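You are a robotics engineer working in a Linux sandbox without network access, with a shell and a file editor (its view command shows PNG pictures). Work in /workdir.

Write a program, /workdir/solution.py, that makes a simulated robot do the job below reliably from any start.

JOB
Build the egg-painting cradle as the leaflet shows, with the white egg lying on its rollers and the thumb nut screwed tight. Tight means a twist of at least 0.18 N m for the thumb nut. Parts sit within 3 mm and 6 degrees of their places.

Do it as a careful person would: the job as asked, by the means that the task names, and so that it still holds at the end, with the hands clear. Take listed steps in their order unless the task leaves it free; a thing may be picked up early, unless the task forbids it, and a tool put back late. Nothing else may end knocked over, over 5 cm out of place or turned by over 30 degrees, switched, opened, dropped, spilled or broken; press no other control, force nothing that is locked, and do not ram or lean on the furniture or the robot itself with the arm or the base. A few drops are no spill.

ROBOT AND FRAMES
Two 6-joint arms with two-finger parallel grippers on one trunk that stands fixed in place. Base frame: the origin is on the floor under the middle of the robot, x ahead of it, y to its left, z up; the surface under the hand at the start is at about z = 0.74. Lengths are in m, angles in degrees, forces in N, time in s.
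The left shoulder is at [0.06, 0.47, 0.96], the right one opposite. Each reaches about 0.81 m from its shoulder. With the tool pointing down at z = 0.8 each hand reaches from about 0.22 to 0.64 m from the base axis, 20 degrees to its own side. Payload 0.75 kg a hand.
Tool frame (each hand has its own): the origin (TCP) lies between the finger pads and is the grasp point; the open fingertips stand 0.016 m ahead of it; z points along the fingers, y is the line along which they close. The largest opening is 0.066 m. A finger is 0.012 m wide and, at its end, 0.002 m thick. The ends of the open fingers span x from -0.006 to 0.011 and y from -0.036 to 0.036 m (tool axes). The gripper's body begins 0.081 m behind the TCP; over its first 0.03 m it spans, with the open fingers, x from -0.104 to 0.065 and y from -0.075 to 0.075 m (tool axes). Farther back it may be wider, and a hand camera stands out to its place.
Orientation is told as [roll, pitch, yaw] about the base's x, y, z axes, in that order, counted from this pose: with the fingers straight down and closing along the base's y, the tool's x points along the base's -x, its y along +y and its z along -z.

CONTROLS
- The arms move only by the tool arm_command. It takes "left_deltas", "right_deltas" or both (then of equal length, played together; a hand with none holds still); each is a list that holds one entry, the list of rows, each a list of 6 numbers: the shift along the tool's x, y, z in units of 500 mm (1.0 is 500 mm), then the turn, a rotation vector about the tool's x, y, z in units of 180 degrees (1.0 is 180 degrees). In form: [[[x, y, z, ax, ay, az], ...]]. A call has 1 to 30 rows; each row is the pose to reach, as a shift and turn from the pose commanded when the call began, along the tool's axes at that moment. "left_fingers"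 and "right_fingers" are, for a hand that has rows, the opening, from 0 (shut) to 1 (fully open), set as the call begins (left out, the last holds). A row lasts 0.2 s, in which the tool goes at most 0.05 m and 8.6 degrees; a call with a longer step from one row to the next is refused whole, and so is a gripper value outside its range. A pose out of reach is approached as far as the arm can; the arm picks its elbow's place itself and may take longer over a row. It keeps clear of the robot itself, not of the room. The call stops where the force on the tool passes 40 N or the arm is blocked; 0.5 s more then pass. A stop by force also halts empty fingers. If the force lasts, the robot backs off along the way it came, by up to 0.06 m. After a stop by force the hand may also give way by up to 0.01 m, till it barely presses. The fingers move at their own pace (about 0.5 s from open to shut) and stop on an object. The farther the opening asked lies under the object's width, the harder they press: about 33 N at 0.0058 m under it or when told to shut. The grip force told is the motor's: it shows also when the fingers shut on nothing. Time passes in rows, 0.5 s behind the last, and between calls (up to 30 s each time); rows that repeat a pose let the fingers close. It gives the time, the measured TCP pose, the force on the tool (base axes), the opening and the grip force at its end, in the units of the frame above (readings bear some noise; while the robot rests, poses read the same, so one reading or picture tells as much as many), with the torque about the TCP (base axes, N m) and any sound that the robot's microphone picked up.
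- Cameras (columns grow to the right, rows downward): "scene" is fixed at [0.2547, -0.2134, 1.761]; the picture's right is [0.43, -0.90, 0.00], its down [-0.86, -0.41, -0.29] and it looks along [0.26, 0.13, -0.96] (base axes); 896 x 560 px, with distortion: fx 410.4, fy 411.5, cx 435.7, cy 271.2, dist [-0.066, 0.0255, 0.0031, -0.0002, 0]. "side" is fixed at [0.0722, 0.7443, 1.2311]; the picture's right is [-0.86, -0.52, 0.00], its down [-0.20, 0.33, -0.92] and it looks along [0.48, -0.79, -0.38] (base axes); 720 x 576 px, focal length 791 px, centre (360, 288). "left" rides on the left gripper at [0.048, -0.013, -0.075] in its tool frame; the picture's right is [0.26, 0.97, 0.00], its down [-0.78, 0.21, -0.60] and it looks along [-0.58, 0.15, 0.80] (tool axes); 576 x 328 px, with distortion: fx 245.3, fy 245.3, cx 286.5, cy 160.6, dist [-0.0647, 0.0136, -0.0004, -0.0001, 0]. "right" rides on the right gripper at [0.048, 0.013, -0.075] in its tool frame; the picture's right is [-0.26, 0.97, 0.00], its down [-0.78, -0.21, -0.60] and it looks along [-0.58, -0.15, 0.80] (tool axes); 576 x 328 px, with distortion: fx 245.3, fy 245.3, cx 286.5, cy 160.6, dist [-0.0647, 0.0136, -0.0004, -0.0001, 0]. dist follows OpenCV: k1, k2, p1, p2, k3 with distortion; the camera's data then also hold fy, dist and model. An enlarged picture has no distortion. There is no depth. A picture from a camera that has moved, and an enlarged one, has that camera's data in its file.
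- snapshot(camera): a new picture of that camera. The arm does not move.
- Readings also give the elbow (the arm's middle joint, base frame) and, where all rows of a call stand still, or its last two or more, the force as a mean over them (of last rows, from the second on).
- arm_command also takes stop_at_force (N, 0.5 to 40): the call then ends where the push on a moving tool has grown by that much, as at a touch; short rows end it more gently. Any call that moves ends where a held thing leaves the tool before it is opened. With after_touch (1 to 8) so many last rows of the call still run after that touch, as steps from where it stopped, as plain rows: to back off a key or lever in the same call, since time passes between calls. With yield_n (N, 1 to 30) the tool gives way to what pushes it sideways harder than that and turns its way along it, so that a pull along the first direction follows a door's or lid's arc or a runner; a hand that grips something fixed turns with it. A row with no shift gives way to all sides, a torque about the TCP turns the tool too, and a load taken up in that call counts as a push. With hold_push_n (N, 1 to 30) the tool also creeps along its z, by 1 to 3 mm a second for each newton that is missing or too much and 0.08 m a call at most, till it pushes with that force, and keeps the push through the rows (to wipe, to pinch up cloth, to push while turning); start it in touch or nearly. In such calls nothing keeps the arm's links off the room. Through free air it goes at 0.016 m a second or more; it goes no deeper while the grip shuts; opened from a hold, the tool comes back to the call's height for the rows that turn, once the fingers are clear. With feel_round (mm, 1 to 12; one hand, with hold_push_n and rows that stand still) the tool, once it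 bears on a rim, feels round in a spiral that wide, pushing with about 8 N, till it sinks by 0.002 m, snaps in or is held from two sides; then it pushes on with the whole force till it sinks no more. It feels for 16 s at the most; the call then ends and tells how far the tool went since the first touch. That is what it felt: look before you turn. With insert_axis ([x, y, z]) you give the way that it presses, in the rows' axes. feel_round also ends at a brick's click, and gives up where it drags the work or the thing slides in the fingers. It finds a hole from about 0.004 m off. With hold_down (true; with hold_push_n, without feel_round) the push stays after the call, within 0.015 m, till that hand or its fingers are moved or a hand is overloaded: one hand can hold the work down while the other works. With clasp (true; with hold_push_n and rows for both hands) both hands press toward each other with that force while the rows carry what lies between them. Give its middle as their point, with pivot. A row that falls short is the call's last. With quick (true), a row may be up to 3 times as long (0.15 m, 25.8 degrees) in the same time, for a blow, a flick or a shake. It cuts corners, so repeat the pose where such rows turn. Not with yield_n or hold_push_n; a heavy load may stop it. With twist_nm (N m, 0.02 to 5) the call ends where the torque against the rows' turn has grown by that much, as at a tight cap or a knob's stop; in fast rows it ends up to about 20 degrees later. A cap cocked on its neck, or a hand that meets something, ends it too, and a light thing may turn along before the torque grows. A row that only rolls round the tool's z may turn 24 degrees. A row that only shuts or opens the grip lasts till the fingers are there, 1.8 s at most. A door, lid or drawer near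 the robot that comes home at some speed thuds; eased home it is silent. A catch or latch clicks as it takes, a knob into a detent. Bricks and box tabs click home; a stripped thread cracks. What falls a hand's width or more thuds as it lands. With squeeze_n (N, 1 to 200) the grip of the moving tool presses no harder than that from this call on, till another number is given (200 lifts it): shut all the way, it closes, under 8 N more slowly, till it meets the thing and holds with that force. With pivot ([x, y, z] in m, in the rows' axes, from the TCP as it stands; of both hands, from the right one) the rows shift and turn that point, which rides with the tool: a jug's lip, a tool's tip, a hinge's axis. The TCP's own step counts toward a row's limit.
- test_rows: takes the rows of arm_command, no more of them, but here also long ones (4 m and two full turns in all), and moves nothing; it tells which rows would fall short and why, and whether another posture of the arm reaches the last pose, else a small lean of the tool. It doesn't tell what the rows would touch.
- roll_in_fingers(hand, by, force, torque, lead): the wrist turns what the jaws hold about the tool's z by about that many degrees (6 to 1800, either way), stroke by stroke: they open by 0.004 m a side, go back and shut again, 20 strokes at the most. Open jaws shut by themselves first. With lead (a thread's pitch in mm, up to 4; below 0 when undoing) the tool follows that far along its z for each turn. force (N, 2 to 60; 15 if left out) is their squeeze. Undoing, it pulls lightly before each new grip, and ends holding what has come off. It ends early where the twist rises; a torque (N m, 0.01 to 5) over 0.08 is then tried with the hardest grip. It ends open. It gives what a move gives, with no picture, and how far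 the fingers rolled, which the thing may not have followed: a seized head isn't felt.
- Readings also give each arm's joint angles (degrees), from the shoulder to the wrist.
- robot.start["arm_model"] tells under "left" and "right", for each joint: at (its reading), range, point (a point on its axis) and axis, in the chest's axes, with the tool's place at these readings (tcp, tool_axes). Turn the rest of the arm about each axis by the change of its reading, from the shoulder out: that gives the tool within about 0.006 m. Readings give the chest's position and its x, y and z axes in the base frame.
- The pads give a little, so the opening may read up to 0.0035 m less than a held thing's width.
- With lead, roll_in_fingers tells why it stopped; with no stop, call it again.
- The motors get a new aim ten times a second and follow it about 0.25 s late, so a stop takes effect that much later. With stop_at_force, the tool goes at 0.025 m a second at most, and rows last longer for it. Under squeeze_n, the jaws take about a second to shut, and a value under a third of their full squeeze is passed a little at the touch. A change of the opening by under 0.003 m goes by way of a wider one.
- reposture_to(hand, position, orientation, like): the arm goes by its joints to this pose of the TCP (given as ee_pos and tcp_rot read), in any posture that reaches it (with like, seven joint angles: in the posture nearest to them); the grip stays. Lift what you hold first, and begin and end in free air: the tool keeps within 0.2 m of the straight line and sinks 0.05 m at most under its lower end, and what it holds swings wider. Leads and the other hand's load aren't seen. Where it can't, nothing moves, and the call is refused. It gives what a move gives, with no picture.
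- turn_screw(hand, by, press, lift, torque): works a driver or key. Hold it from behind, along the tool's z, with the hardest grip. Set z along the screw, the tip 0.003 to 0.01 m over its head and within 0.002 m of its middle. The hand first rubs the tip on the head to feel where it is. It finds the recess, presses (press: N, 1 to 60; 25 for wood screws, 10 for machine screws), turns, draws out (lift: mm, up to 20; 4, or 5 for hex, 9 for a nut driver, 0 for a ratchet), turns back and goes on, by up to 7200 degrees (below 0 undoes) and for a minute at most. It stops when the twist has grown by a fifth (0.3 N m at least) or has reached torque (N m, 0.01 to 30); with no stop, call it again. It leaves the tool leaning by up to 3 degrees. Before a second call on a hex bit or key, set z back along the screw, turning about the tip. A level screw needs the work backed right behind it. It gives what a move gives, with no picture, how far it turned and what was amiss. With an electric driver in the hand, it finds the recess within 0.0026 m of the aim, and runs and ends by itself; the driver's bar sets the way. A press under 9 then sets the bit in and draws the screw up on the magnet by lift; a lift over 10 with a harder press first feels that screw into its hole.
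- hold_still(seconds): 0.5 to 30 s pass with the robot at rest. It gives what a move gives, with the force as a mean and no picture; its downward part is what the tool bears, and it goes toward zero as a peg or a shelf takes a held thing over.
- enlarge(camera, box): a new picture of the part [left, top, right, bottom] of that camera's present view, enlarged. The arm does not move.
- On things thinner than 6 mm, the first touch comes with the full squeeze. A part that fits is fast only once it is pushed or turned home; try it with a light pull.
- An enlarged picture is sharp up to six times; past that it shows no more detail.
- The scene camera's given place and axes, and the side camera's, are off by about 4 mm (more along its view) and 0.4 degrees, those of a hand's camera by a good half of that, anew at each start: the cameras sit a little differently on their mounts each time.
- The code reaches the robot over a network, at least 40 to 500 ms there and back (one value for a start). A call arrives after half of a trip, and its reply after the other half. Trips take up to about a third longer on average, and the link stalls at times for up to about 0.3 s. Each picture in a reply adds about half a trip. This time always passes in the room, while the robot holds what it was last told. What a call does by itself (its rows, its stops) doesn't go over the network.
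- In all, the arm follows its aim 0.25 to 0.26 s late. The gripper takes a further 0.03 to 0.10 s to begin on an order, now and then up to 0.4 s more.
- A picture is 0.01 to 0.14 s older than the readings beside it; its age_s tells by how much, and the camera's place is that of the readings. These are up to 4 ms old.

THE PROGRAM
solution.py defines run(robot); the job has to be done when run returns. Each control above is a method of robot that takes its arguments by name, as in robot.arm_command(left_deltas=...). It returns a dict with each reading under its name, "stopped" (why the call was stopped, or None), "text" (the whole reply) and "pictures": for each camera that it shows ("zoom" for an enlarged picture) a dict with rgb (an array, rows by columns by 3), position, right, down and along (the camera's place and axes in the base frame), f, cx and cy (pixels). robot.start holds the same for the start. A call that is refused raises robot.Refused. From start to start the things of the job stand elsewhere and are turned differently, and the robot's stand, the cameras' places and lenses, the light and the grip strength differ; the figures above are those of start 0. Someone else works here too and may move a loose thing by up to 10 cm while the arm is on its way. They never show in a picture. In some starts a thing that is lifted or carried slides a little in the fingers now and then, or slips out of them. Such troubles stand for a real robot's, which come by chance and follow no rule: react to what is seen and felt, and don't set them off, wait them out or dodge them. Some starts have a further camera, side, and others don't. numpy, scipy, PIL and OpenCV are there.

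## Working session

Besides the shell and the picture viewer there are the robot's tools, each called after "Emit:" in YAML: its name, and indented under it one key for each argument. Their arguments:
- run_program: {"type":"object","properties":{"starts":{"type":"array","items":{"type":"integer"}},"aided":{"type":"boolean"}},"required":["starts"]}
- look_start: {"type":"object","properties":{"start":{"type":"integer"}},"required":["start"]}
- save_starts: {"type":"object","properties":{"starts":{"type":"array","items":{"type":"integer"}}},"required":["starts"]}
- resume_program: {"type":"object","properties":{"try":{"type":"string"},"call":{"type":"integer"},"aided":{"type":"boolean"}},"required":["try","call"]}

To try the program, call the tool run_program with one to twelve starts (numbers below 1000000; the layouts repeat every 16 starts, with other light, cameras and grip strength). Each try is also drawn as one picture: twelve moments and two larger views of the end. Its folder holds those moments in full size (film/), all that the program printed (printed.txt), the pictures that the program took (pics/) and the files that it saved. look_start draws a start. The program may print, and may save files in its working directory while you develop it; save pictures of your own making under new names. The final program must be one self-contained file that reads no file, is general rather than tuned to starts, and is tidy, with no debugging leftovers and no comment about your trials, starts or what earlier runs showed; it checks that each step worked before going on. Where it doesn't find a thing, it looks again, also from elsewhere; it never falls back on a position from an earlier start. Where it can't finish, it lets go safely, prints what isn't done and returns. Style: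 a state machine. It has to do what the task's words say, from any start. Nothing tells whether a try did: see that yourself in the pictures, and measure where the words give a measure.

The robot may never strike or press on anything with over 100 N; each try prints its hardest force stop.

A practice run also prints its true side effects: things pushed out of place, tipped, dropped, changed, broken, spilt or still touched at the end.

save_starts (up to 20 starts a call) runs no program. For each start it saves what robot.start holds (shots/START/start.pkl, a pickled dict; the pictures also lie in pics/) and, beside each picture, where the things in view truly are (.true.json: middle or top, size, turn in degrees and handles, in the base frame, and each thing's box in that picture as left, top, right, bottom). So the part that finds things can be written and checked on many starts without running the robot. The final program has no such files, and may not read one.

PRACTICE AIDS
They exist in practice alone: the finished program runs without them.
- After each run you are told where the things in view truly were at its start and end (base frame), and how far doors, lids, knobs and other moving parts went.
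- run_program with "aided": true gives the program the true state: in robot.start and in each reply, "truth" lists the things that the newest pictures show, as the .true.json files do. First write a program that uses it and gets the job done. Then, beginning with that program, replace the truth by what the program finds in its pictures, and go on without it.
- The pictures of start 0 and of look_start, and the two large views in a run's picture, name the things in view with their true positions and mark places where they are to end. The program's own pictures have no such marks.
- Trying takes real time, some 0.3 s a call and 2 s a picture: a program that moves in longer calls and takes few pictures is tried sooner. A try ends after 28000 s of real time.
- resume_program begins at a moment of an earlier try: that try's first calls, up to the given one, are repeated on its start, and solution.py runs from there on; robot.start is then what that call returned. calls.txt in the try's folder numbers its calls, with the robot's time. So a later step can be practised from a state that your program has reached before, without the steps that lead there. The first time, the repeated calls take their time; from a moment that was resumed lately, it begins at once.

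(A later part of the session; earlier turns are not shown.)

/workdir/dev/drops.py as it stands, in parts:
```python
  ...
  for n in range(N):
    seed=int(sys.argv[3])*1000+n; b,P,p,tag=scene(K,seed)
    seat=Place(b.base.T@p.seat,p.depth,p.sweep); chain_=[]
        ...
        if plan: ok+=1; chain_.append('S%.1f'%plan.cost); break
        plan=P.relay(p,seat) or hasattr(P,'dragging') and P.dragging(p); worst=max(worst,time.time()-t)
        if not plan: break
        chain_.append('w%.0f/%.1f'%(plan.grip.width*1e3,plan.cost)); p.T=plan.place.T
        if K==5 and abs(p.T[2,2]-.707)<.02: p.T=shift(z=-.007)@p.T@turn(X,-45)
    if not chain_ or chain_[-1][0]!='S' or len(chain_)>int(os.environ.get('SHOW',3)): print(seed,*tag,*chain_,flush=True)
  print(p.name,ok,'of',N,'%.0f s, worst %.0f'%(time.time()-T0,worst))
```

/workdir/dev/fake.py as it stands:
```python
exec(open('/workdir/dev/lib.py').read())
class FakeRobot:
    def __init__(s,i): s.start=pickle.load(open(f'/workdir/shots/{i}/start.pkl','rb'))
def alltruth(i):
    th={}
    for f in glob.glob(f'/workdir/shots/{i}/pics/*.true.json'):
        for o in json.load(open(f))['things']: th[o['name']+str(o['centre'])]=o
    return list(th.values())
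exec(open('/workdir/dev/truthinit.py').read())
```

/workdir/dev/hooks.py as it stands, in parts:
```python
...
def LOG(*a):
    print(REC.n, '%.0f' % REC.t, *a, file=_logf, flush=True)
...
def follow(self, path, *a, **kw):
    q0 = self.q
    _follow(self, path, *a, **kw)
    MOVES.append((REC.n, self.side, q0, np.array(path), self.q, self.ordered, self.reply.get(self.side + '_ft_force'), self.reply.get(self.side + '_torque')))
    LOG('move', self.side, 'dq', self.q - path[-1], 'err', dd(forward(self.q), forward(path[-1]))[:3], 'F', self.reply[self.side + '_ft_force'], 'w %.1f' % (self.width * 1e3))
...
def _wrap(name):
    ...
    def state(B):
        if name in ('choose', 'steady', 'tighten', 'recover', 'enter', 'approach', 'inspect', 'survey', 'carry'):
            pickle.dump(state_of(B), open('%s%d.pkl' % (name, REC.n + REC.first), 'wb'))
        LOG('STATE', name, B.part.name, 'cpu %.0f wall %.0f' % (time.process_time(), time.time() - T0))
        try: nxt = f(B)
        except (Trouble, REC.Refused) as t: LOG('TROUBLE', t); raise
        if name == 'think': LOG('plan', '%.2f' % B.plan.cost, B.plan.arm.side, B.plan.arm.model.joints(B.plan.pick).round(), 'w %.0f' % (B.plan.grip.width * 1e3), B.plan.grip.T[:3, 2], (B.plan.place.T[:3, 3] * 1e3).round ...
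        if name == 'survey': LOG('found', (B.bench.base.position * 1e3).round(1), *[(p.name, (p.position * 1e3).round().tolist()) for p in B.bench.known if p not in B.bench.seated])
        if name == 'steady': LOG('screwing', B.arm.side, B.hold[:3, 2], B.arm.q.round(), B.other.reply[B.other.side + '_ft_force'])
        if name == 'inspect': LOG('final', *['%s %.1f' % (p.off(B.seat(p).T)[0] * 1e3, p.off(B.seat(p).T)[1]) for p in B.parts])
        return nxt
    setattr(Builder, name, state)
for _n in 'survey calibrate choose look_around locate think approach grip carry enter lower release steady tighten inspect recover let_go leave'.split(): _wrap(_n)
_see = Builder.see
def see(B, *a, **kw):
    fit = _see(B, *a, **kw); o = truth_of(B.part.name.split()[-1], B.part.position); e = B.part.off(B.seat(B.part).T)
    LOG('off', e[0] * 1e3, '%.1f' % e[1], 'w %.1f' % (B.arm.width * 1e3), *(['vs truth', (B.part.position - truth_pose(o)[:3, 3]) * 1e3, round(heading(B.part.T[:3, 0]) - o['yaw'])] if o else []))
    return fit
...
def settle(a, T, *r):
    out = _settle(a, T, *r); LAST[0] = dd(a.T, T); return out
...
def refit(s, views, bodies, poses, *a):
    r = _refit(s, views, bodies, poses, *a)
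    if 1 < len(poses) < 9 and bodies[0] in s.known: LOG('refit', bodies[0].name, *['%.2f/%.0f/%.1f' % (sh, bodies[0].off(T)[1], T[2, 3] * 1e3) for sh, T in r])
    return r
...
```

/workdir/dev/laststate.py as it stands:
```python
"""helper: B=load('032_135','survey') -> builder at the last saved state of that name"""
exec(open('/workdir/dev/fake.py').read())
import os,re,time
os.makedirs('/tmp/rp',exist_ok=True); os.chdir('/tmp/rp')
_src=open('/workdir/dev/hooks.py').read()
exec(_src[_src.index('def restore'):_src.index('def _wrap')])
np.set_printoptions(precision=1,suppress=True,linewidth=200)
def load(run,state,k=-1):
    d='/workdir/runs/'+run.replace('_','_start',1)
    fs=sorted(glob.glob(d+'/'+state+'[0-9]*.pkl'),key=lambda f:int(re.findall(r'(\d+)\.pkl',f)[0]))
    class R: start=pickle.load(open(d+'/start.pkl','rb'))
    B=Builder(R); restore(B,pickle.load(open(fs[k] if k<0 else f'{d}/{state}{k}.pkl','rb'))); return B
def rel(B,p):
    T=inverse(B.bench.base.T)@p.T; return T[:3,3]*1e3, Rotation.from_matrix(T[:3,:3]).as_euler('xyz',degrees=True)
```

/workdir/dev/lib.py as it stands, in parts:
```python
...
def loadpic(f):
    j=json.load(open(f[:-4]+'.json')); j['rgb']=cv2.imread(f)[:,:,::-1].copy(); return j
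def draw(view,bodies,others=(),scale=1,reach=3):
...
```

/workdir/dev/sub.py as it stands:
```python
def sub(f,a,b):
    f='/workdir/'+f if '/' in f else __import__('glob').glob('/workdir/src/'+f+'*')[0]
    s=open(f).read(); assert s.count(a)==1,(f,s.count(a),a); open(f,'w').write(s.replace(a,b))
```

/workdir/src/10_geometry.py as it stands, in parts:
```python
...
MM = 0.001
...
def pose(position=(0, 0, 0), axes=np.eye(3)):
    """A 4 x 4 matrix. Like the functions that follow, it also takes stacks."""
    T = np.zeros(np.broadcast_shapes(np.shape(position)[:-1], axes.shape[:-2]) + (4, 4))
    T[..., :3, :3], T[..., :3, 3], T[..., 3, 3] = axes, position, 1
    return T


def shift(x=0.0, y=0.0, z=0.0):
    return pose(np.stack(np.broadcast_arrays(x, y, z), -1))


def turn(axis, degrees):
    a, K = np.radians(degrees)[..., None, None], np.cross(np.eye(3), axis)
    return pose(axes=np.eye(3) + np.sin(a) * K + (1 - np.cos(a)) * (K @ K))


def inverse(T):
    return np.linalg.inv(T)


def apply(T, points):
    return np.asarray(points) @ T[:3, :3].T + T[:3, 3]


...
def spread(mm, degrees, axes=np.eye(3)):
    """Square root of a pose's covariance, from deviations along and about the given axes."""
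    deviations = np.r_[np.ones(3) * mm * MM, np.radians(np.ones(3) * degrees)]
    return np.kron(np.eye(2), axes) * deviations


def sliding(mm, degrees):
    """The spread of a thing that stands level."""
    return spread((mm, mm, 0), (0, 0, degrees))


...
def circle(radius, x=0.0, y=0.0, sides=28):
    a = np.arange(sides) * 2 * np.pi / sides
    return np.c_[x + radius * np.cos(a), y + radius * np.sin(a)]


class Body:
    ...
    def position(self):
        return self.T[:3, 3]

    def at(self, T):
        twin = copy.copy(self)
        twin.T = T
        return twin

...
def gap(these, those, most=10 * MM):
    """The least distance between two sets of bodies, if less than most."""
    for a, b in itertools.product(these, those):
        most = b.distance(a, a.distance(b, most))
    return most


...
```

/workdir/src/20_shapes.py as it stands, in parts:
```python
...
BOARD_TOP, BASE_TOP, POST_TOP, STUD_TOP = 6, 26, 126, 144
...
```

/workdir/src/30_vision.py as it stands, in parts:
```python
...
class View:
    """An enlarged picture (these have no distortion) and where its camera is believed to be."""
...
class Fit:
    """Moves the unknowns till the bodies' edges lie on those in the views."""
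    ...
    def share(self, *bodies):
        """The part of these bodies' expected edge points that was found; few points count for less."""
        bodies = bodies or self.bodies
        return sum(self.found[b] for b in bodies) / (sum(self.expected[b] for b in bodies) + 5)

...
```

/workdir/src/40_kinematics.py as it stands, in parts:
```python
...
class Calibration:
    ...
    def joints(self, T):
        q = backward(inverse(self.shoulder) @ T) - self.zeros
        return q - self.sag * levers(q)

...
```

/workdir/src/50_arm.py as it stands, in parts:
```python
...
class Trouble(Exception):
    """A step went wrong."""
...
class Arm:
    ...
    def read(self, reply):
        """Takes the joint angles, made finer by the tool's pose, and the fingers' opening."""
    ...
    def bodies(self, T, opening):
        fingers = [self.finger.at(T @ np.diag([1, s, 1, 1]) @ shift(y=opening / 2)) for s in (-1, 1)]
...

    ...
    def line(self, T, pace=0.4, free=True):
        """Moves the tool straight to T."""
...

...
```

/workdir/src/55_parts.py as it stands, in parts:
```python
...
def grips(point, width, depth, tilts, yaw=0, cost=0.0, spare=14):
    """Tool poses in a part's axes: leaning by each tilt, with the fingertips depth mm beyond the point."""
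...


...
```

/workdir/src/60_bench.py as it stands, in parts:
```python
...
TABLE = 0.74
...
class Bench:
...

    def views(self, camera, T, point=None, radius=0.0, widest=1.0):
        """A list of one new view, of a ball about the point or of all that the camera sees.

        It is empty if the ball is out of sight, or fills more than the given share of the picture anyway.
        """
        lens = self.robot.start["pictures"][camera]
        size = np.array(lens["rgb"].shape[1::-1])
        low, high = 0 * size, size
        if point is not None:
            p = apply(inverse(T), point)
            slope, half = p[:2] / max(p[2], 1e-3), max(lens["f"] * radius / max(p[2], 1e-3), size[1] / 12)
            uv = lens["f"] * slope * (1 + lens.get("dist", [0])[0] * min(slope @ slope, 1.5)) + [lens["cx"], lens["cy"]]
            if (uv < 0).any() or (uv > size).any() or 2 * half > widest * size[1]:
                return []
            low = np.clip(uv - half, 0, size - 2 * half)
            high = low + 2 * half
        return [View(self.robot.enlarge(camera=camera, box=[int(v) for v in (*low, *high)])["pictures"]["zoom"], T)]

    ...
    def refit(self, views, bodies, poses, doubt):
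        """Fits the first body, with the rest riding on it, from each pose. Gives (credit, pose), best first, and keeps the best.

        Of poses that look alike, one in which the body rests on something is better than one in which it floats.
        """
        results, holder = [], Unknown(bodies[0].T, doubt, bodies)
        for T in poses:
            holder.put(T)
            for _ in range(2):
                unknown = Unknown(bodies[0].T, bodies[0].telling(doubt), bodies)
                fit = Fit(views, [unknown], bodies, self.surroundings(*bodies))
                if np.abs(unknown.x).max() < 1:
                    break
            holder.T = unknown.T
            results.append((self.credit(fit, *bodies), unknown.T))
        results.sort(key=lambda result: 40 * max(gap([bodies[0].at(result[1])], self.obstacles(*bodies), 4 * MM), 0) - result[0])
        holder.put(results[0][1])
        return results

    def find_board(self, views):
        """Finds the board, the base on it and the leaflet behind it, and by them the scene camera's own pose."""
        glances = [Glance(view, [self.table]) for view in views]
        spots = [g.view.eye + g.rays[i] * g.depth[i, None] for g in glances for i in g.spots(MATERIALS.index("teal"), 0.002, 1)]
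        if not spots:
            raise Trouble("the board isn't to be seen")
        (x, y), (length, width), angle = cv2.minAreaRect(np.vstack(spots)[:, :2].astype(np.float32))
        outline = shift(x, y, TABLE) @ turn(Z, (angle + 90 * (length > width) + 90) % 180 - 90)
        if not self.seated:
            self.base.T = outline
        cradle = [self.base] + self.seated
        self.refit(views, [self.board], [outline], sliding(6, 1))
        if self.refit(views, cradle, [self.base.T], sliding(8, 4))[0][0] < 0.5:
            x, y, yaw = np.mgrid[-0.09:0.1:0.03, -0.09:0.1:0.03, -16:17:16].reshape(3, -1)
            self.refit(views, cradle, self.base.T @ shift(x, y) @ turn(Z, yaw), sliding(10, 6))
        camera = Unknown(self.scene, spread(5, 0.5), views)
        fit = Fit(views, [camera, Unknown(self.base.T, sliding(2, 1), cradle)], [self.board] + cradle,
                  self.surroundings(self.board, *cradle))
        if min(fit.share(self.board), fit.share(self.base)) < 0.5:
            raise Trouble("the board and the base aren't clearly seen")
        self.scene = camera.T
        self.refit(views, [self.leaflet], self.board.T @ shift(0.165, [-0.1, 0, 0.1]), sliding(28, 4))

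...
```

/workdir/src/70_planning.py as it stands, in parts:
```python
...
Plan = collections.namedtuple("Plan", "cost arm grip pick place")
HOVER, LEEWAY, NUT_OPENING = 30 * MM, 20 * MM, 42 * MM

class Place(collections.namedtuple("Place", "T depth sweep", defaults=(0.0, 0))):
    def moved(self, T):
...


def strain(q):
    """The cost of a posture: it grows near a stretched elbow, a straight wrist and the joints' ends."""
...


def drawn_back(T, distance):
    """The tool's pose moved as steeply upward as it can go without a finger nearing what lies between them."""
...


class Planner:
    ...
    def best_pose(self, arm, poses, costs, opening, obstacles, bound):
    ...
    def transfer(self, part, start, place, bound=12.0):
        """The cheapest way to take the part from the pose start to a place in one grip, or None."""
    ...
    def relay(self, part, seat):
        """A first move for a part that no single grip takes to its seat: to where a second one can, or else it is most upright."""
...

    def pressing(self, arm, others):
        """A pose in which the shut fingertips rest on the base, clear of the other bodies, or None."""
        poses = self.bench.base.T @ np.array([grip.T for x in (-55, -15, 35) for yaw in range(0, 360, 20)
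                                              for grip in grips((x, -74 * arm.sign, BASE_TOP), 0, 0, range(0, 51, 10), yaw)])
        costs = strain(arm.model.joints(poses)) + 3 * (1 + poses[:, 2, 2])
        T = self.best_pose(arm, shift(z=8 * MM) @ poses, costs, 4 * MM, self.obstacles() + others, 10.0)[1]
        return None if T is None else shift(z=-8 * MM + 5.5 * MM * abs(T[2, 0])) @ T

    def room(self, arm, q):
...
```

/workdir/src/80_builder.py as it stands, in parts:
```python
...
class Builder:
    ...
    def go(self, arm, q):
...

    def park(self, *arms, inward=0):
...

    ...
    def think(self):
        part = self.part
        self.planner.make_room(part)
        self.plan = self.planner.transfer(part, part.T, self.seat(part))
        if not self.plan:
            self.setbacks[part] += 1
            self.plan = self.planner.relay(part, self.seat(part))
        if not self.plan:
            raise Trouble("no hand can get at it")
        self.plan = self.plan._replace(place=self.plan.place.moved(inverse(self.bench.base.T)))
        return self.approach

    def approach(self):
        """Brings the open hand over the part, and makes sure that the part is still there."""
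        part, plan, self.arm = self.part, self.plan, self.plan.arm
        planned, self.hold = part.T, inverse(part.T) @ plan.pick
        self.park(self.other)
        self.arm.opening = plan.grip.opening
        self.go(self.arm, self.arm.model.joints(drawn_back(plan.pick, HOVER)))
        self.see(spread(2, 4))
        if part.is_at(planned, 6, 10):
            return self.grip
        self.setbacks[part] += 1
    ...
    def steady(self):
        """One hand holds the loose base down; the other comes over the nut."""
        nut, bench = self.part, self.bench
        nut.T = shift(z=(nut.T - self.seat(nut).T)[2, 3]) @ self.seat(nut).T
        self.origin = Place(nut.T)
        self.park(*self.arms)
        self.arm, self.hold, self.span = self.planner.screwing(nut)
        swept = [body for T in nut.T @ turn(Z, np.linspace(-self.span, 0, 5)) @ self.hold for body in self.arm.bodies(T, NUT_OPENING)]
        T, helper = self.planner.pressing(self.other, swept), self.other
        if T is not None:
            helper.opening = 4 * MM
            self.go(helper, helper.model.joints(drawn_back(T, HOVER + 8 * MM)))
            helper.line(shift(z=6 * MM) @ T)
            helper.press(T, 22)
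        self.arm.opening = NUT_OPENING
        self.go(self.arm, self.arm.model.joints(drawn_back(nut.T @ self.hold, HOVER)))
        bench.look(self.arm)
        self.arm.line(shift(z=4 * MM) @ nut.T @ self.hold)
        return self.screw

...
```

```bash
cd /workdir && cat src/30_vision*
```

```text
# ---------------------------------------------------------------- fitting shapes to pictures

def tone(rgb):
    """Two hue figures and a brightness, in units of their usual scatter. Light cancels in differences."""
    mix = np.array([[7, 0, -7], [-5, 10, -5], [0.9, 0.9, 0.9]], np.float32)
    return np.log(np.asarray(rgb, np.float32) + 12) @ mix.T


TONES = tone(list(COLOURS.values()))


def sample(image, uv):
    """Bilinear values at an (a, b, 2) array of pixel places."""
    return cv2.remap(image, np.ascontiguousarray(uv, np.float32), None, cv2.INTER_LINEAR,
                     borderMode=cv2.BORDER_REPLICATE)


def camera_pose(picture):
    axes = np.array([picture["right"], picture["down"], picture["along"]]).T
    return pose(picture["position"], Rotation.from_matrix(axes).as_matrix())


class View:
    """An enlarged picture (these have no distortion) and where its camera is believed to be."""

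    def __init__(self, picture, T):
        self.T, self.f = T, picture["f"]
        self.centre = np.array([picture["cx"], picture["cy"]]) - 0.5
        self.rgb = cv2.GaussianBlur(picture["rgb"].astype(np.float32), (0, 0), 0.7)
        self.tones = tone(self.rgb)
        self.size = np.array(self.rgb.shape[1::-1])

    @property
    def eye(self):
        return self.T[:3, 3]

    def project(self, points):
        p = (points - self.eye) @ self.T[:3, :3]
        return self.f * p[..., :2] / np.maximum(p[..., 2:], 1e-4) + self.centre

    def shows(self, uv, margin=4):
        return ((uv > margin) & (uv < self.size - 1 - margin)).all(-1)

    def rays(self, uv):
        return unit(np.c_[(uv - self.centre) / self.f, np.ones(len(uv))]) @ self.T[:3, :3].T


class Edges:
    """The edge points of some bodies that a view should show, with the colour step expected at each."""

    def __init__(self, view, bodies, others, spacing=4.0):
        self.view, self.bodies = view, bodies
        points, tangents, owner = [], [], []
        for k, body in enumerate(bodies):
            for solid in body.solids:
                p, t = solid.edges(apply(inverse(body.T), view.eye))
                points.append(apply(body.T, p))
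                tangents.append(t @ body.T[:3, :3].T)
                owner.append(np.full(len(p), k))
        points, tangents, owner = map(np.concatenate, (points, tangents, owner))
        uv = view.project(points)
        along = view.project(points + tangents) - uv
        run = np.cumsum(np.minimum(np.linalg.norm(along, axis=1), spacing) * view.shows(uv)) // spacing
        i = np.flatnonzero(np.diff(run, prepend=0) > 0)
        scene = list(bodies) + list(others)
        across = unit(along[:, ::-1] * [1, -1])
        offsets = np.array([-0.1, 0.1, -2.0, 2.0])[:, None, None]
        hits = cast(scene, view.eye, view.rays((uv[i] + offsets * across[i]).reshape(-1, 2)))
        near, material, patch = (h.reshape(4, -1) for h in hits[:3])
        normal = hits[3].reshape(4, -1, 3)
        beyond = near[:2] - np.linalg.norm(points[i] - view.eye, axis=1)
        visible = (beyond.max(0) > -0.5 * MM) & (beyond.min(0) < 0.5 * MM) & (beyond.min(0) > -6 * MM)
        alone = (patch[:2] == patch[2:]).all(0)
        differs = (material[0] != material[1]) | ((normal[0] * normal[1]).sum(1) < Solid.CREASE)
        keep = visible & alone & differs & (material != MATERIALS.index("unsure")).all(0)
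        i = i[keep]
        self.points, self.uv, self.across, self.owner = points[i], uv[i], across[i], owner[i]
        self.step = TONES[material[1, keep]] - TONES[material[0, keep]]
        self.contrast = np.linalg.norm(self.step, axis=1)

    def likeness(self, step, i=slice(None)):
        """From 0 to 1: how well colour steps of shape (points, n, 3) agree with the expected ones."""
        contrast = self.contrast[i, None]
        along = np.einsum("pnc,pc->pn", step, unit(self.step[i]))
        size = np.sqrt(np.einsum("pnc,pnc->pn", step, step)) + 1e-6
        border = np.clip(along / (0.6 * contrast + 1e-6), 0, 1) * np.clip(2.5 * along / size - 1.2, 0, 1)
        fold = 0.4 * np.clip(np.abs(step[..., 2]) / 0.6, 0, 1) * np.clip(2 * np.abs(step[..., 2]) / size - 0.5, 0, 1)
        return np.where(contrast > 0.5, border, fold)

    def match(self, reach):
        """For each point, how far across the picture's edge lies (pixels), and how well it matches."""
        s = np.arange(-reach - 2, reach + 2.01, 0.5)
        line = self.uv[:, None] + s[:, None] * self.across[:, None]
        aside = self.across[:, None, ::-1] * [1, -1]
        rgb = sum(sample(self.view.rgb, line + k * aside) for k in (-1.2, 0, 1.2)) / 3
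        tones = tone(rgb)
        like = self.likeness(tones[:, 8:] - tones[:, :-8])
        slope = np.linalg.norm(rgb[:, 5:-1] - rgb[:, 1:-5], axis=2)
        before, here, after = slope[:, :-2], slope[:, 1:-1], slope[:, 2:]
        like *= (here >= before) & (here > after) & (here > 5)
        best = np.arange(len(like)), (like * np.sqrt(here) * np.exp(-(s[4:-4] / reach) ** 2)).argmax(1)
        fine = 0.25 * (after - before)[best] / np.maximum((2 * here - before - after)[best], 1e-3)
        return s[4:-4][best[1]] + np.clip(fine, -0.25, 0.25), like[best]

    def flow(self, unknowns):
        """How the points move in the picture with the unknowns' scaled steps: (points, 2, 6 n)."""
        R = self.view.T[:3, :3]
        p = (self.points - self.view.eye) @ R
        by_point = (R.T[:2] - p[:, :2, None] / p[:, 2:, None] * R[:, 2]) * self.view.f / p[:, 2:, None]
        columns = []
        for u in unknowns:
            sign = np.array([b in u.riders for b in self.bodies], float)[self.owner] - (self.view in u.riders)
            arm = (self.points - u.T[:3, 3])[:, None]
            columns.append(sign[:, None, None] * np.concatenate([by_point, np.cross(arm, by_point)], 2) @ u.spread)
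        return np.concatenate(columns, 2)


class Unknown:
    """A pose to be fitted, how far it may be off, and the bodies and views that move with it."""

    def __init__(self, T, spread_, riders):
        self.T, self.start, self.spread, self.riders = T, T, spread_, riders
        self.x = np.zeros(6)

    def set(self, scaled_step):
        self.x = scaled_step
        self.put(nudged(self.start, self.spread @ scaled_step))

    def put(self, T):
        change = T @ inverse(self.T)
        for rider in self.riders:
            rider.T = change @ rider.T
        self.T = T


class Fit:
    """Moves the unknowns till the bodies' edges lie on those in the views."""

    PIXEL_NOISE = 0.8

    def __init__(self, views, unknowns, bodies, others=(), search=True):
        self.views, self.unknowns, self.bodies, self.others = views, unknowns, bodies, others
        self.x = np.concatenate([unknown.x for unknown in unknowns])
        self.covariance = np.eye(len(self.x))
        self.found = dict.fromkeys(bodies, 0)
        self.expected = dict.fromkeys(bodies, 0)
        if search:
            self.search()
        for reach in (5, 3, 2):
            self.refine(reach)

    def edges(self):
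        every = [Edges(view, self.bodies, self.others) for view in self.views]
        return [e for e in every if len(e.uv)]

    def move(self, step):
        self.x = self.x + step
        for unknown, x in zip(self.unknowns, self.x.reshape(-1, 6)):
            unknown.set(x)

    def search(self, tries=700):
        """Random search from coarse to fine, for a start from which refining can't go astray."""
        random = np.random.default_rng(0)
        sets = []
        for e in self.edges():
            flow = e.flow(self.unknowns).astype(np.float32)
            i = random.permutation(np.flatnonzero((e.contrast > 0.5) & flow.any((1, 2))))[:260]
            if len(i):
                sets.append((e, i, flow[i]))
        if not sets:
            return
        x = random.normal(size=(2 * tries, len(self.x)))
        x[0], scatter = 0, 0.45
        for _ in range(5):
            score = -0.5 * ((x + self.x) ** 2).sum(1)
            for e, i, flow in sets:
                width = np.clip(0.6 * scatter * np.linalg.norm(np.einsum("pc,pcx->px", e.across[i], flow), axis=1), 1.5, 9)
                uv = (flow @ x.T.astype(np.float32)).transpose(0, 2, 1) + e.uv[i, None].astype(np.float32)
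                half = (e.across[i] * width[:, None])[:, None].astype(np.float32)
                score += 0.5 * e.likeness(sample(e.view.tones, uv + half) - sample(e.view.tones, uv - half), i).sum(0)
            best = x[np.argsort(-score)[:14]]
            x = np.vstack([best, best[random.integers(14, size=tries)] + 0.7 * scatter * random.normal(size=(tries, len(self.x)))])
            scatter *= 0.5
        self.move(best[0])

    def refine(self, reach):
        sets = self.edges()
        if not sets:
            return
        J = np.vstack([np.einsum("pc,pcx->px", e.across, e.flow(self.unknowns)) for e in sets])
        offset, like = np.hstack([e.match(reach) for e in sets])
        step = np.zeros(len(self.x))
        for scale in np.geomspace(reach, 0.5, 6):
            weight = like / (1 + ((offset - J @ step) / scale) ** 2) ** 2 / self.PIXEL_NOISE ** 2
            self.covariance = np.linalg.inv(J.T * weight @ J + np.eye(len(step)))
            step = self.covariance @ (J.T @ (weight * offset) - self.x)
        self.move(step)
        owner, clear = np.concatenate([e.owner for e in sets]), np.concatenate([e.contrast for e in sets]) > 0.5
        hit = clear & (like > 0.3) & (np.abs(offset - J @ step) < 1.0)
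        for k, body in enumerate(self.bodies):
            self.found[body], self.expected[body] = int(hit[owner == k].sum()), int(clear[owner == k].sum())

    def share(self, *bodies):
        """The part of these bodies' expected edge points that was found; few points count for less."""
        bodies = bodies or self.bodies
        return sum(self.found[b] for b in bodies) / (sum(self.expected[b] for b in bodies) + 5)

    def uncertainty(self, unknown):
        k = 6 * self.unknowns.index(unknown)
        return unknown.spread @ self.covariance[k:k + 6, k:k + 6] @ unknown.spread.T
```

```bash
cd /workdir && cat > /tmp/t.py <<'E'
exec(open('/workdir/dev/laststate.py').read())
d='/workdir/runs/032_start132'
log=pickle.load(open(d+'/log.pkl','rb'))[0]
PIC=dict(zip([l[0] for l in log if l[1]=='enlarge'][::-1],sorted(glob.glob(d+'/pics/*zoom.png'),key=lambda f:int(f.split('/')[-1].split('_')[0]))[::-1]))
ns=sorted(int(re.findall(r'(\d+)\.pkl',f)[0]) for f in glob.glob(d+'/survey*.pkl'))
_F=Fit.__init__
LASTF=[None]
def F(s,*a,**k): _F(s,*a,**k); LASTF[0]=s if len(s.unknowns)==2 else LASTF[0]
Fit.__init__=F
ims=[]
for n in ns[:9]:
    B=load('032_132','survey',n); b=B.bench
    ks=[k for k in sorted(PIC) if k>n][:3]
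    r=[l[3] for l in log[:ks[0]] if l[1]=='arm_command'][-1]
    for a in B.arms: a.read(r)
    views=[View(loadpic(PIC[k]),b.scene) for k in ks]; b.known=list(b.seated)
    try: b.find_board(views)
    except Trouble as t: print(t)
    f=LASTF[0]; print(n,'%.2f %.2f'%(f.share(b.board),f.share(b.base)),f.expected[b.board],f.expected[b.base],b.board.position*1e3,b.base.position*1e3)
    if len(ims)<2: ims.append(draw(views[1],f.bodies,f.others,700/views[1].size[1]))
cv2.imwrite('/tmp/m.png',np.hstack(ims))
E
OPENBLAS_NUM_THREADS=1 python3 /tmp/t.py
```

```text
0 0.93 0.98 1239 537 [529.5  20.6 740. ] [529.6  20.8 740. ]
the board and the base aren't clearly seen
79 0.93 0.27 1212 505 [498.3  20.8 740. ] [529.8  20.7 740. ]
the board and the base aren't clearly seen
83 0.92 0.25 1210 502 [498.2  20.7 740. ] [532.5  20.8 740. ]
88 0.93 0.97 1249 543 [529.3  20.7 740. ] [529.3  20.9 740. ]
the board and the base aren't clearly seen
124 0.92 0.24 1211 507 [498.3  20.7 740. ] [532.5  20.7 740. ]
the board and the base aren't clearly seen
129 0.93 0.27 1211 510 [498.2  20.7 740. ] [529.8  20.7 740. ]
the board and the base aren't clearly seen
134 0.92 0.25 1211 507 [498.3  20.7 740. ] [532.6  20.7 740. ]
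the board and the base aren't clearly seen
139 0.93 0.24 1212 504 [498.3  20.7 740. ] [532.5  20.7 740. ]
144 0.92 0.97 1250 544 [529.3  20.6 740. ] [529.4  20.9 740. ]
```

View /tmp/m.png

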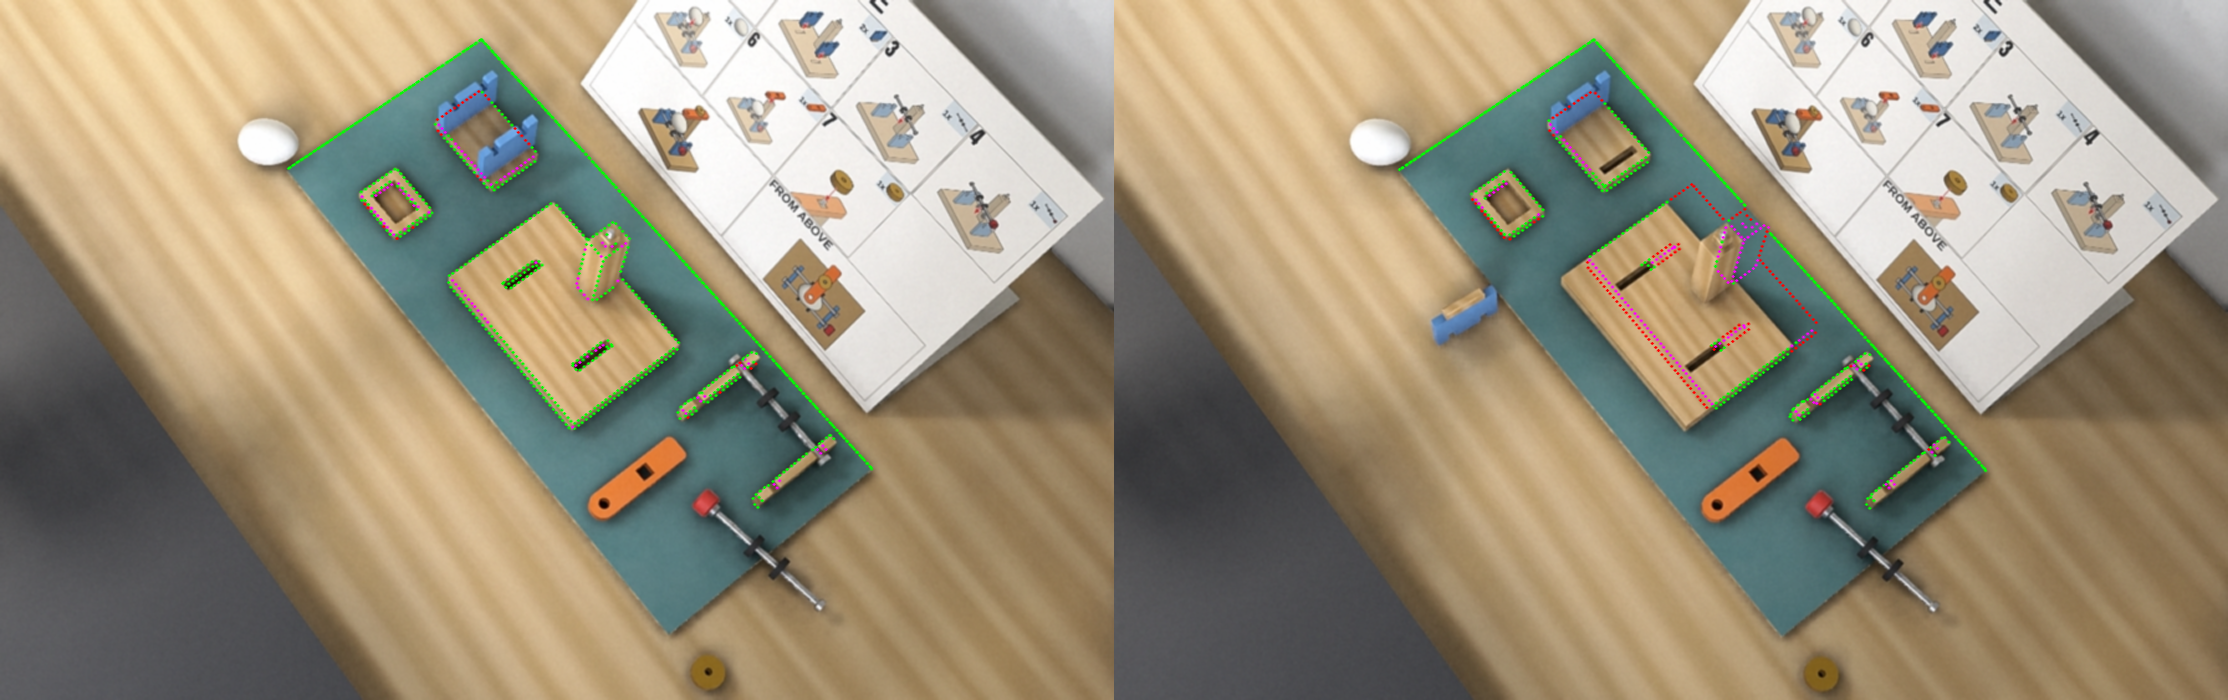

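```bash
cd /workdir && sed -n '/^def circle/,/^class Solid/p;/^class Body/,$p' src/10_geometry.py; sed -n '/^def pose/,/^def difference/p' src/10_geometry.py; cat dev/survtest.py | head -40
```

```text
def circle(radius, x=0.0, y=0.0, sides=28):
    a = np.arange(sides) * 2 * np.pi / sides
    return np.c_[x + radius * np.cos(a), y + radius * np.sin(a)]


class Body:
class Body:
    """A rigid thing: its solids and where it is believed to be."""
    """A rigid thing: its solids and where it is believed to be."""


    def __init__(self, name, solids, T=np.eye(4)):
    def __init__(self, name, solids, T=np.eye(4)):
        self.name, self.solids, self.T = name, solids, T
        self.name, self.solids, self.T = name, solids, T
        points = np.vstack([s.corners for s in solids] + [s.points for s in solids])
        points = np.vstack([s.corners for s in solids] + [s.points for s in solids])
        self.cloud = points[np.unique(np.round(points / (3 * MM)), axis=0, return_index=True)[1]]
        self.cloud = points[np.unique(np.round(points / (3 * MM)), axis=0, return_index=True)[1]]
        self.middle, self.half = (points.max(0) + points.min(0)) / 2, np.ptp(points, axis=0) / 2
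        self.middle, self.half = (points.max(0) + points.min(0)) / 2, np.ptp(points, axis=0) / 2
        self.radius = np.linalg.norm(points - self.middle, axis=1).max()
        self.radius = np.linalg.norm(points - self.middle, axis=1).max()


    @property
    @property
    def position(self):
    def position(self):
        return self.T[:3, 3]
        return self.T[:3, 3]


    def at(self, T):
    def at(self, T):
        twin = copy.copy(self)
        twin = copy.copy(self)
        twin.T = T
        twin.T = T
        return twin
        return twin


    def telling(self, doubt):
    def telling(self, doubt):
        """The part of a spread of its pose that makes a difference."""
        """The part of a spread of its pose that makes a difference."""
        return doubt
        return doubt


    def distance(self, other, most):
    def distance(self, other, most):
        """How near the other's edges come to this body, if nearer than most."""
        """How near the other's edges come to this body, if nearer than most."""
        T = inverse(self.T) @ other.T
        T = inverse(self.T) @ other.T
        if (np.abs(apply(T, other.middle) - self.middle) > self.half + other.radius + most).any():
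        if (np.abs(apply(T, other.middle) - self.middle) > self.half + other.radius + most).any():
            return most
            return most
        points = apply(T, other.cloud)
        points = apply(T, other.cloud)
        points = points[(np.abs(points - self.middle) < self.half + most).all(1)]
        points = points[(np.abs(points - self.middle) < self.half + most).all(1)]
        return min(s.distance(points).min(initial=most) for s in self.solids) if len(points) else most
        return min(s.distance(points).min(initial=most) for s in self.solids) if len(points) else most




def gap(these, those, most=10 * MM):
def gap(these, those, most=10 * MM):
    """The least distance between two sets of bodies, if less than most."""
    """The least distance between two sets of bodies, if less than most."""
    for a, b in itertools.product(these, those):
    for a, b in itertools.product(these, those):
        most = b.distance(a, a.distance(b, most))
        most = b.distance(a, a.distance(b, most))
    return most
    return most




def cast(bodies, eye, rays):
def cast(bodies, eye, rays):
    """Distance, material, patch number and normal of the first surface on each unit ray."""
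    """Distance, material, patch number and normal of the first surface on each unit ray."""
    n = len(rays)
    n = len(rays)
    near, normal = np.full(n, np.inf), np.tile(Z, (n, 1))
    near, normal = np.full(n, np.inf), np.tile(Z, (n, 1))
    material, patch = np.full(n, MATERIALS.index("wood")), np.full(n, -1)
    material, patch = np.full(n, MATERIALS.index("wood")), np.full(n, -1)
    count = itertools.count(step=100)
    count = itertools.count(step=100)
    for body in bodies:
    for body in bodies:
        R = body.T[:3, :3]
        R = body.T[:3, :3]
        own_eye, own_rays = (eye - body.position) @ R, rays @ R
        own_eye, own_rays = (eye - body.position) @ R, rays @ R
        for solid, number in zip(body.solids, count):
        for solid, number in zip(body.solids, count):
            to = solid.centre - own_eye
            to = solid.centre - own_eye
            close = np.flatnonzero(to @ to - (own_rays @ to) ** 2 < solid.radius ** 2)
            close = np.flatnonzero(to @ to - (own_rays @ to) ** 2 < solid.radius ** 2)
            if len(close):
            if len(close):
                t, m, p, v = solid.cast(own_eye, own_rays[close])
                t, m, p, v = solid.cast(own_eye, own_rays[close])
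                first = t < near[close]
                first = t < near[close]
                i = close[first]
                i = close[first]
                near[i], material[i], patch[i], normal[i] = t[first], m[first], number + p[first], v[first] @ R.T
                near[i], material[i], patch[i], normal[i] = t[first], m[first], number + p[first], v[first] @ R.T
    return near, material, patch, normal
    return near, material, patch, normal
def pose(position=(0, 0, 0), axes=np.eye(3)):
    """A 4 x 4 matrix. Like the functions that follow, it also takes stacks."""
    T = np.zeros(np.broadcast_shapes(np.shape(position)[:-1], axes.shape[:-2]) + (4, 4))
    T[..., :3, :3], T[..., :3, 3], T[..., 3, 3] = axes, position, 1
    return T


def shift(x=0.0, y=0.0, z=0.0):
    return pose(np.stack(np.broadcast_arrays(x, y, z), -1))


def turn(axis, degrees):
    a, K = np.radians(degrees)[..., None, None], np.cross(np.eye(3), axis)
    return pose(axes=np.eye(3) + np.sin(a) * K + (1 - np.cos(a)) * (K @ K))


def inverse(T):
    return np.linalg.inv(T)


def apply(T, points):
    return np.asarray(points) @ T[:3, :3].T + T[:3, 3]


def nudged(T, step):
    """T shifted by step[:3] and turned about its own origin by step[3:] (base axes)."""
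    step = np.array(step, float)
    return pose(T[..., :3, 3] + step[..., :3], Rotation.from_rotvec(step[..., 3:]).as_matrix() @ T[..., :3, :3])


def difference(A, B):
exec(open('/workdir/dev/surv.py').read())
import time,warnings
for i in map(int,sys.argv[1:]):
    r=TileRobot(i); arms=[Arm(r,s) for s in('left','right')]
    for a in arms: a.read([l[3] for l in r.log if l[1]=='arm_command'][1])
    b=Bench(r,arms); parts=kit(); t=time.time(); v=b.overview(); b.find_board(v); b.find_parts(v,parts); dt=time.time()-t
    b2=Bench(r,arms); tp=kit(); truthinit(b2,tp,r.start['truth']); out=[]
    for p,q in zip(parts,tp):
        if p not in b.known: out.append('MISSING '+p.name); continue
        if q not in b2.known: out.append('?'); continue
        d,a=p.at(b2.board.T@inverse(b.board.T)@p.T).off(q.T); out.append('%.0f,%.0f/%.0f'%(np.linalg.norm(d[:2])*1e3,d[2]*1e3,a))
    print(i,'%.0fs'%dt,*out,flush=True)
```

```bash
cd /workdir && python3 - <<'E'
exec(open('/workdir/dev/sub.py').read())
sub('70','''    def pressing(self, arm, others):
        """A pose in which the shut fingertips rest on the base, clear of the other bodies, or None."""
        poses = self.bench.base.T @ np.array([grip.T for x in (-55, -15, 35) for yaw in range(0, 360, 20)
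                                              for grip in grips((x, -74 * arm.sign, BASE_TOP), 0, 0, range(0, 51, 10), yaw)])
        costs = strain(arm.model.joints(poses)) + 3 * (1 + poses[:, 2, 2])
        T = self.best_pose(arm, shift(z=8 * MM) @ poses, costs, 4 * MM, self.obstacles() + others, 10.0)[1]
        return None if T is None else shift(z=-8 * MM + 5.5 * MM * abs(T[2, 0])) @ T
''','''    def pressing(self, arm, points, obstacles):
        """A pose in which the shut fingertips rest on one of the points, clear of the obstacles, or None."""
        poses = np.array([grip.T for point in points for yaw in range(0, 360, 20)
                          for grip in grips(point / MM, 0, 0, range(0, 51, 10), yaw)])
        costs = strain(arm.model.joints(poses)) + 3 * (1 + poses[:, 2, 2])
        T = self.best_pose(arm, shift(z=8 * MM) @ poses, costs, NEARLY_SHUT, obstacles, 10.0)[1]
        return None if T is None else shift(z=-8 * MM + 5.5 * MM * abs(T[2, 0])) @ T

    def dragging(self, part):
        """An arm and its track, on which the fingertips slide a hemmed-in part to where it can be gripped."""
        obstacles, tops = self.obstacles(part), apply(part.T, np.outer([0, -0.5, 0.5], part.half * X))
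        tops[:, 2] = apply(part.T, part.cloud)[:, 2].max()
        slides = [shift(*np.linspace(0, way, 10).T) for length in (0.04, 0.08, 0.13) for way in circle(length, sides=12)]
        slides.sort(key=lambda slide: np.linalg.norm(slide[-1, :3, 3] + 0.03 * X) + 9 * gap([part.at(slide[-1] @ part.T)], obstacles))
        for slide in slides:
            poses = slide @ part.T
            if gap(map(part.at, shift(z=2 * MM) @ poses), obstacles) > -MM and self.transfer(part, poses[-1], Place(poses[-1])):
                passed = [body.at(T @ body.T) for T in inverse(slide[::3]) for body in obstacles]
                for arm in sorted(self.bench.arms, key=lambda arm: arm.sign * part.position[1]):
                    T = self.pressing(arm, tops, passed)
                    if T is not None and strain(arm.model.joints(slide @ T)).max() < np.inf:
                        return arm, slide @ T
        raise Trouble("no hand can get at it")
''')
sub('70',"HOVER, LEEWAY, NUT_OPENING = 30 * MM, 20 * MM, 42 * MM","HOVER, LEEWAY, NUT_OPENING, NEARLY_SHUT = 30 * MM, 20 * MM, 42 * MM, 4 * MM")
sub('80','''        T, helper = self.planner.pressing(self.other, swept), self.other
        if T is not None:
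            helper.opening = 4 * MM
''','''        helper = self.other
        rim = apply(bench.base.T, MM * np.array([(x, -74 * helper.sign, BASE_TOP) for x in (-55, -15, 35)]))
        T = self.planner.pressing(helper, rim, self.planner.obstacles() + swept)
        if T is not None:
            helper.opening = NEARLY_SHUT
''')
sub('80','''        if not self.plan:
            raise Trouble("no hand can get at it")
        self.plan = self.plan._replace(place=self.plan.place.moved(inverse(self.bench.base.T)))
        return self.approach
''','''        if not self.plan:
            return self.drag
        self.plan = self.plan._replace(place=self.plan.place.moved(inverse(self.bench.base.T)))
        return self.approach

    def drag(self):
        """Slides a part that no grip can get at into the open, under a light press of the fingertips."""
        self.arm, track = self.planner.dragging(self.part)
        arm = self.arm
        self.park(self.other)
        arm.opening = NEARLY_SHUT
        self.go(arm, arm.model.joints(drawn_back(track[0], HOVER + 8 * MM)))
        self.see(spread(2, 4))
        arm.settle(shift(z=6 * MM) @ track[0], 2, 2)
        arm.follow(arm.model.joints(shift(z=-10 * MM) @ track), 0.12, free=False)
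        arm.line(drawn_back(arm.T, HOVER))
        return self.survey
''')
sub('60','''        outline = shift(x, y, TABLE) @ turn(Z, (angle + 90 * (length > width) + 90) % 180 - 90)
        if not self.seated:
            self.base.T = outline
        cradle = [self.base] + self.seated
        self.refit(views, [self.board], [outline], sliding(6, 1))
        if self.refit(views, cradle, [self.base.T], sliding(8, 4))[0][0] < 0.5:
            x, y, yaw = np.mgrid[-0.09:0.1:0.03, -0.09:0.1:0.03, -16:17:16].reshape(3, -1)
            self.refit(views, cradle, self.base.T @ shift(x, y) @ turn(Z, yaw), sliding(10, 6))
''','''        self.find_near(views, [self.board], shift(x, y, TABLE) @ turn(Z, (angle + 90 * (length > width) + 90) % 180 - 90), 1)
        cradle = [self.base] + self.seated
        self.find_near(views, cradle, self.base.T if self.seated else self.board.T, 4)
''')
sub('60','''    def find_board(self, views):''','''    def find_near(self, views, bodies, T, degrees):
        """Fits bodies that slide on the table from the pose T, and failing that from a grid around it."""
        if self.refit(views, bodies, [T], sliding(7, degrees))[0][0] < 0.55:
            x, y, yaw = np.mgrid[-0.09:0.1:0.03, -0.09:0.1:0.03, -4:5:4].reshape(3, -1)
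            self.refit(views, bodies, T @ shift(x, y) @ turn(Z, yaw * degrees), sliding(10, 1.5 * degrees))

    def find_board(self, views):''')
sub('60','''        results.sort(key=lambda result: 40 * max(gap([bodies[0].at(result[1])], self.obstacles(*bodies), 4 * MM), 0) - result[0])
''','''        results.sort(key=lambda result: 40 * self.unrest(bodies[0].at(result[1]), *bodies) - result[0])
''')
sub('60','''        Of poses that look alike, one in which the body rests on something is better than one in which it floats.
''','''        Of poses that look alike, the better is the one in which the body rests on something.
''')
sub('60','''    def views(self, camera, T,''','''    def unrest(self, body, *but):
        """How far the body would float over other things, or be sunk into the table."""
        return max(gap([body], self.obstacles(*but), 4 * MM), -gap([body], [self.table]) - 2 * MM, 0)

    def views(self, camera, T,''')
s=open('/workdir/dev/drops.py').read()
s=s.replace("""        plan=P.relay(p,seat) or hasattr(P,'dragging') and P.dragging(p); worst=max(worst,time.time()-t)
        if not plan: break
""","""        plan=P.relay(p,seat)
        if not plan:
            try: a,tr=P.dragging(p)
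            except Trouble: break
            finally: worst=max(worst,time.time()-t)
            w=(tr[-1]-tr[0])[:3,3]; p.T=pose(w)@p.T; g=gap([p],b.obstacles(p),.03); p.T=shift(z=-g)@p.T; chain_.append('D%s%s'%(a.side[0],np.r_[w[:2],g]*1e3)); continue
""").replace("seed=int(sys.argv[3])*1000+n;","seed=int(sys.argv[3])*1000+n if int(sys.argv[3])<1000 else int(sys.argv[3+n]);")
open('/workdir/dev/drops.py','w').write(s)
s=open('/workdir/dev/hooks.py').read()
s=s.replace("'survey calibrate choose look_around locate think approach","'survey calibrate choose look_around locate think drag approach").replace("if name == 'think': LOG(","if name == 'think' and B.plan: LOG(")
open('/workdir/dev/hooks.py','w').write(s)
E
export OPENBLAS_NUM_THREADS=1 SHOW=0; (python3 dev/drops.py 5 7 1010 1016 1017 1019 1030 1033 1047; python3 /tmp/t.py) > /tmp/a.txt 2>&1 & (python3 dev/drops.py 0 4 1016 1019 1042 1048;  python3 dev/drops.py 1 5 1009 1017 1041 1042 1048) > /tmp/b.txt 2>&1; wait; cat /tmp/a.txt /tmp/b.txt
```

```text
1010 L 11 rest 0 [  2. -71.] 12 Dr[-35. -20.   0.] S2.5
1016 L 10 rest 0 [-0. 26.] -4
1017 L 15 rest 2 [-34.   6.] -4 Dr[-40.   0.   0.] w10/3.8 S8.3
1019 L 5 rest 0 [ -33. -107.] 3 Dr[-40.   0.   0.] S1.7
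1030 L 5 rest 0 [  -8. -106.] 1 Dr[-40.   0.   0.] S2.0
1033 L 9 rest 2 [-34. -68.] -4 Dr[-40.   0.   0.] w10/3.2 S3.3
1047 L 2 rest 0 [ -4. -76.] 1 Dr[-35. -20.   0.] S2.9
pen guide 6 of 7 145 s, worst 35
0 0.93 0.98 1238 539 [529.5  20.6 740. ] [529.6  20.8 740. ]
79 0.93 0.97 1249 543 [529.3  20.7 740. ] [529.4  20.9 740. ]
83 0.92 0.97 1251 545 [529.3  20.6 740. ] [529.4  20.9 740. ]
88 0.93 0.97 1249 543 [529.3  20.7 740. ] [529.3  20.9 740. ]
124 0.92 0.96 1253 546 [529.3  20.6 740. ] [529.4  20.9 740. ]
129 0.93 0.96 1253 547 [529.3  20.6 740. ] [529.3  20.9 740. ]
134 0.92 0.97 1251 545 [529.3  20.6 740. ] [529.4  20.9 740. ]
139 0.93 0.96 1251 544 [529.3  20.6 740. ] [529.3  20.9 740. ]
144 0.92 0.97 1250 544 [529.3  20.6 740. ] [529.4  20.9 740. ]
1016 L 10 rest 1 [-5. 58.] -4 w40/1.9 w40/1.7 w40/1.7 w40/1.7
1019 L 5 rest 1 [49. 62.] 1 Dr[-40.   0.   0.] w40/3.8 w8/1.7 S2.7
1042 L 12 rest 1 [ 4. 48.] 170 Dl[-40.   0.   0.] w46/8.4 S0.9
1048 L 11 rest 1 [ 15. -52.] 66 Dr[-40.   0.   0.] w40/2.5 S3.8
right plate 3 of 4 61 s, worst 13
1009 L 11 rest 1 [-20.  61.] -7 Dr[-40.   0.   0.] w46/4.0 S1.0
1017 L 15 rest 3 [14. 75.] 49 Dl[-40.   0.   0.] w8/4.5 S0.8
1041 L 14 rest 1 [ 7. 78.] 51 Dl[-40.   0.   0.] w40/4.9 w8/2.1 S0.6
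1042 L 12 rest 1 [-34.  28.] 2 Dl[-40.   0.   0.] w40/3.8 S4.8
1048 L 11 rest 1 [-19.  54.] -8 Dr[-40.   0.   0.] w46/4.0 S1.0
left plate 5 of 5 75 s, worst 14
```

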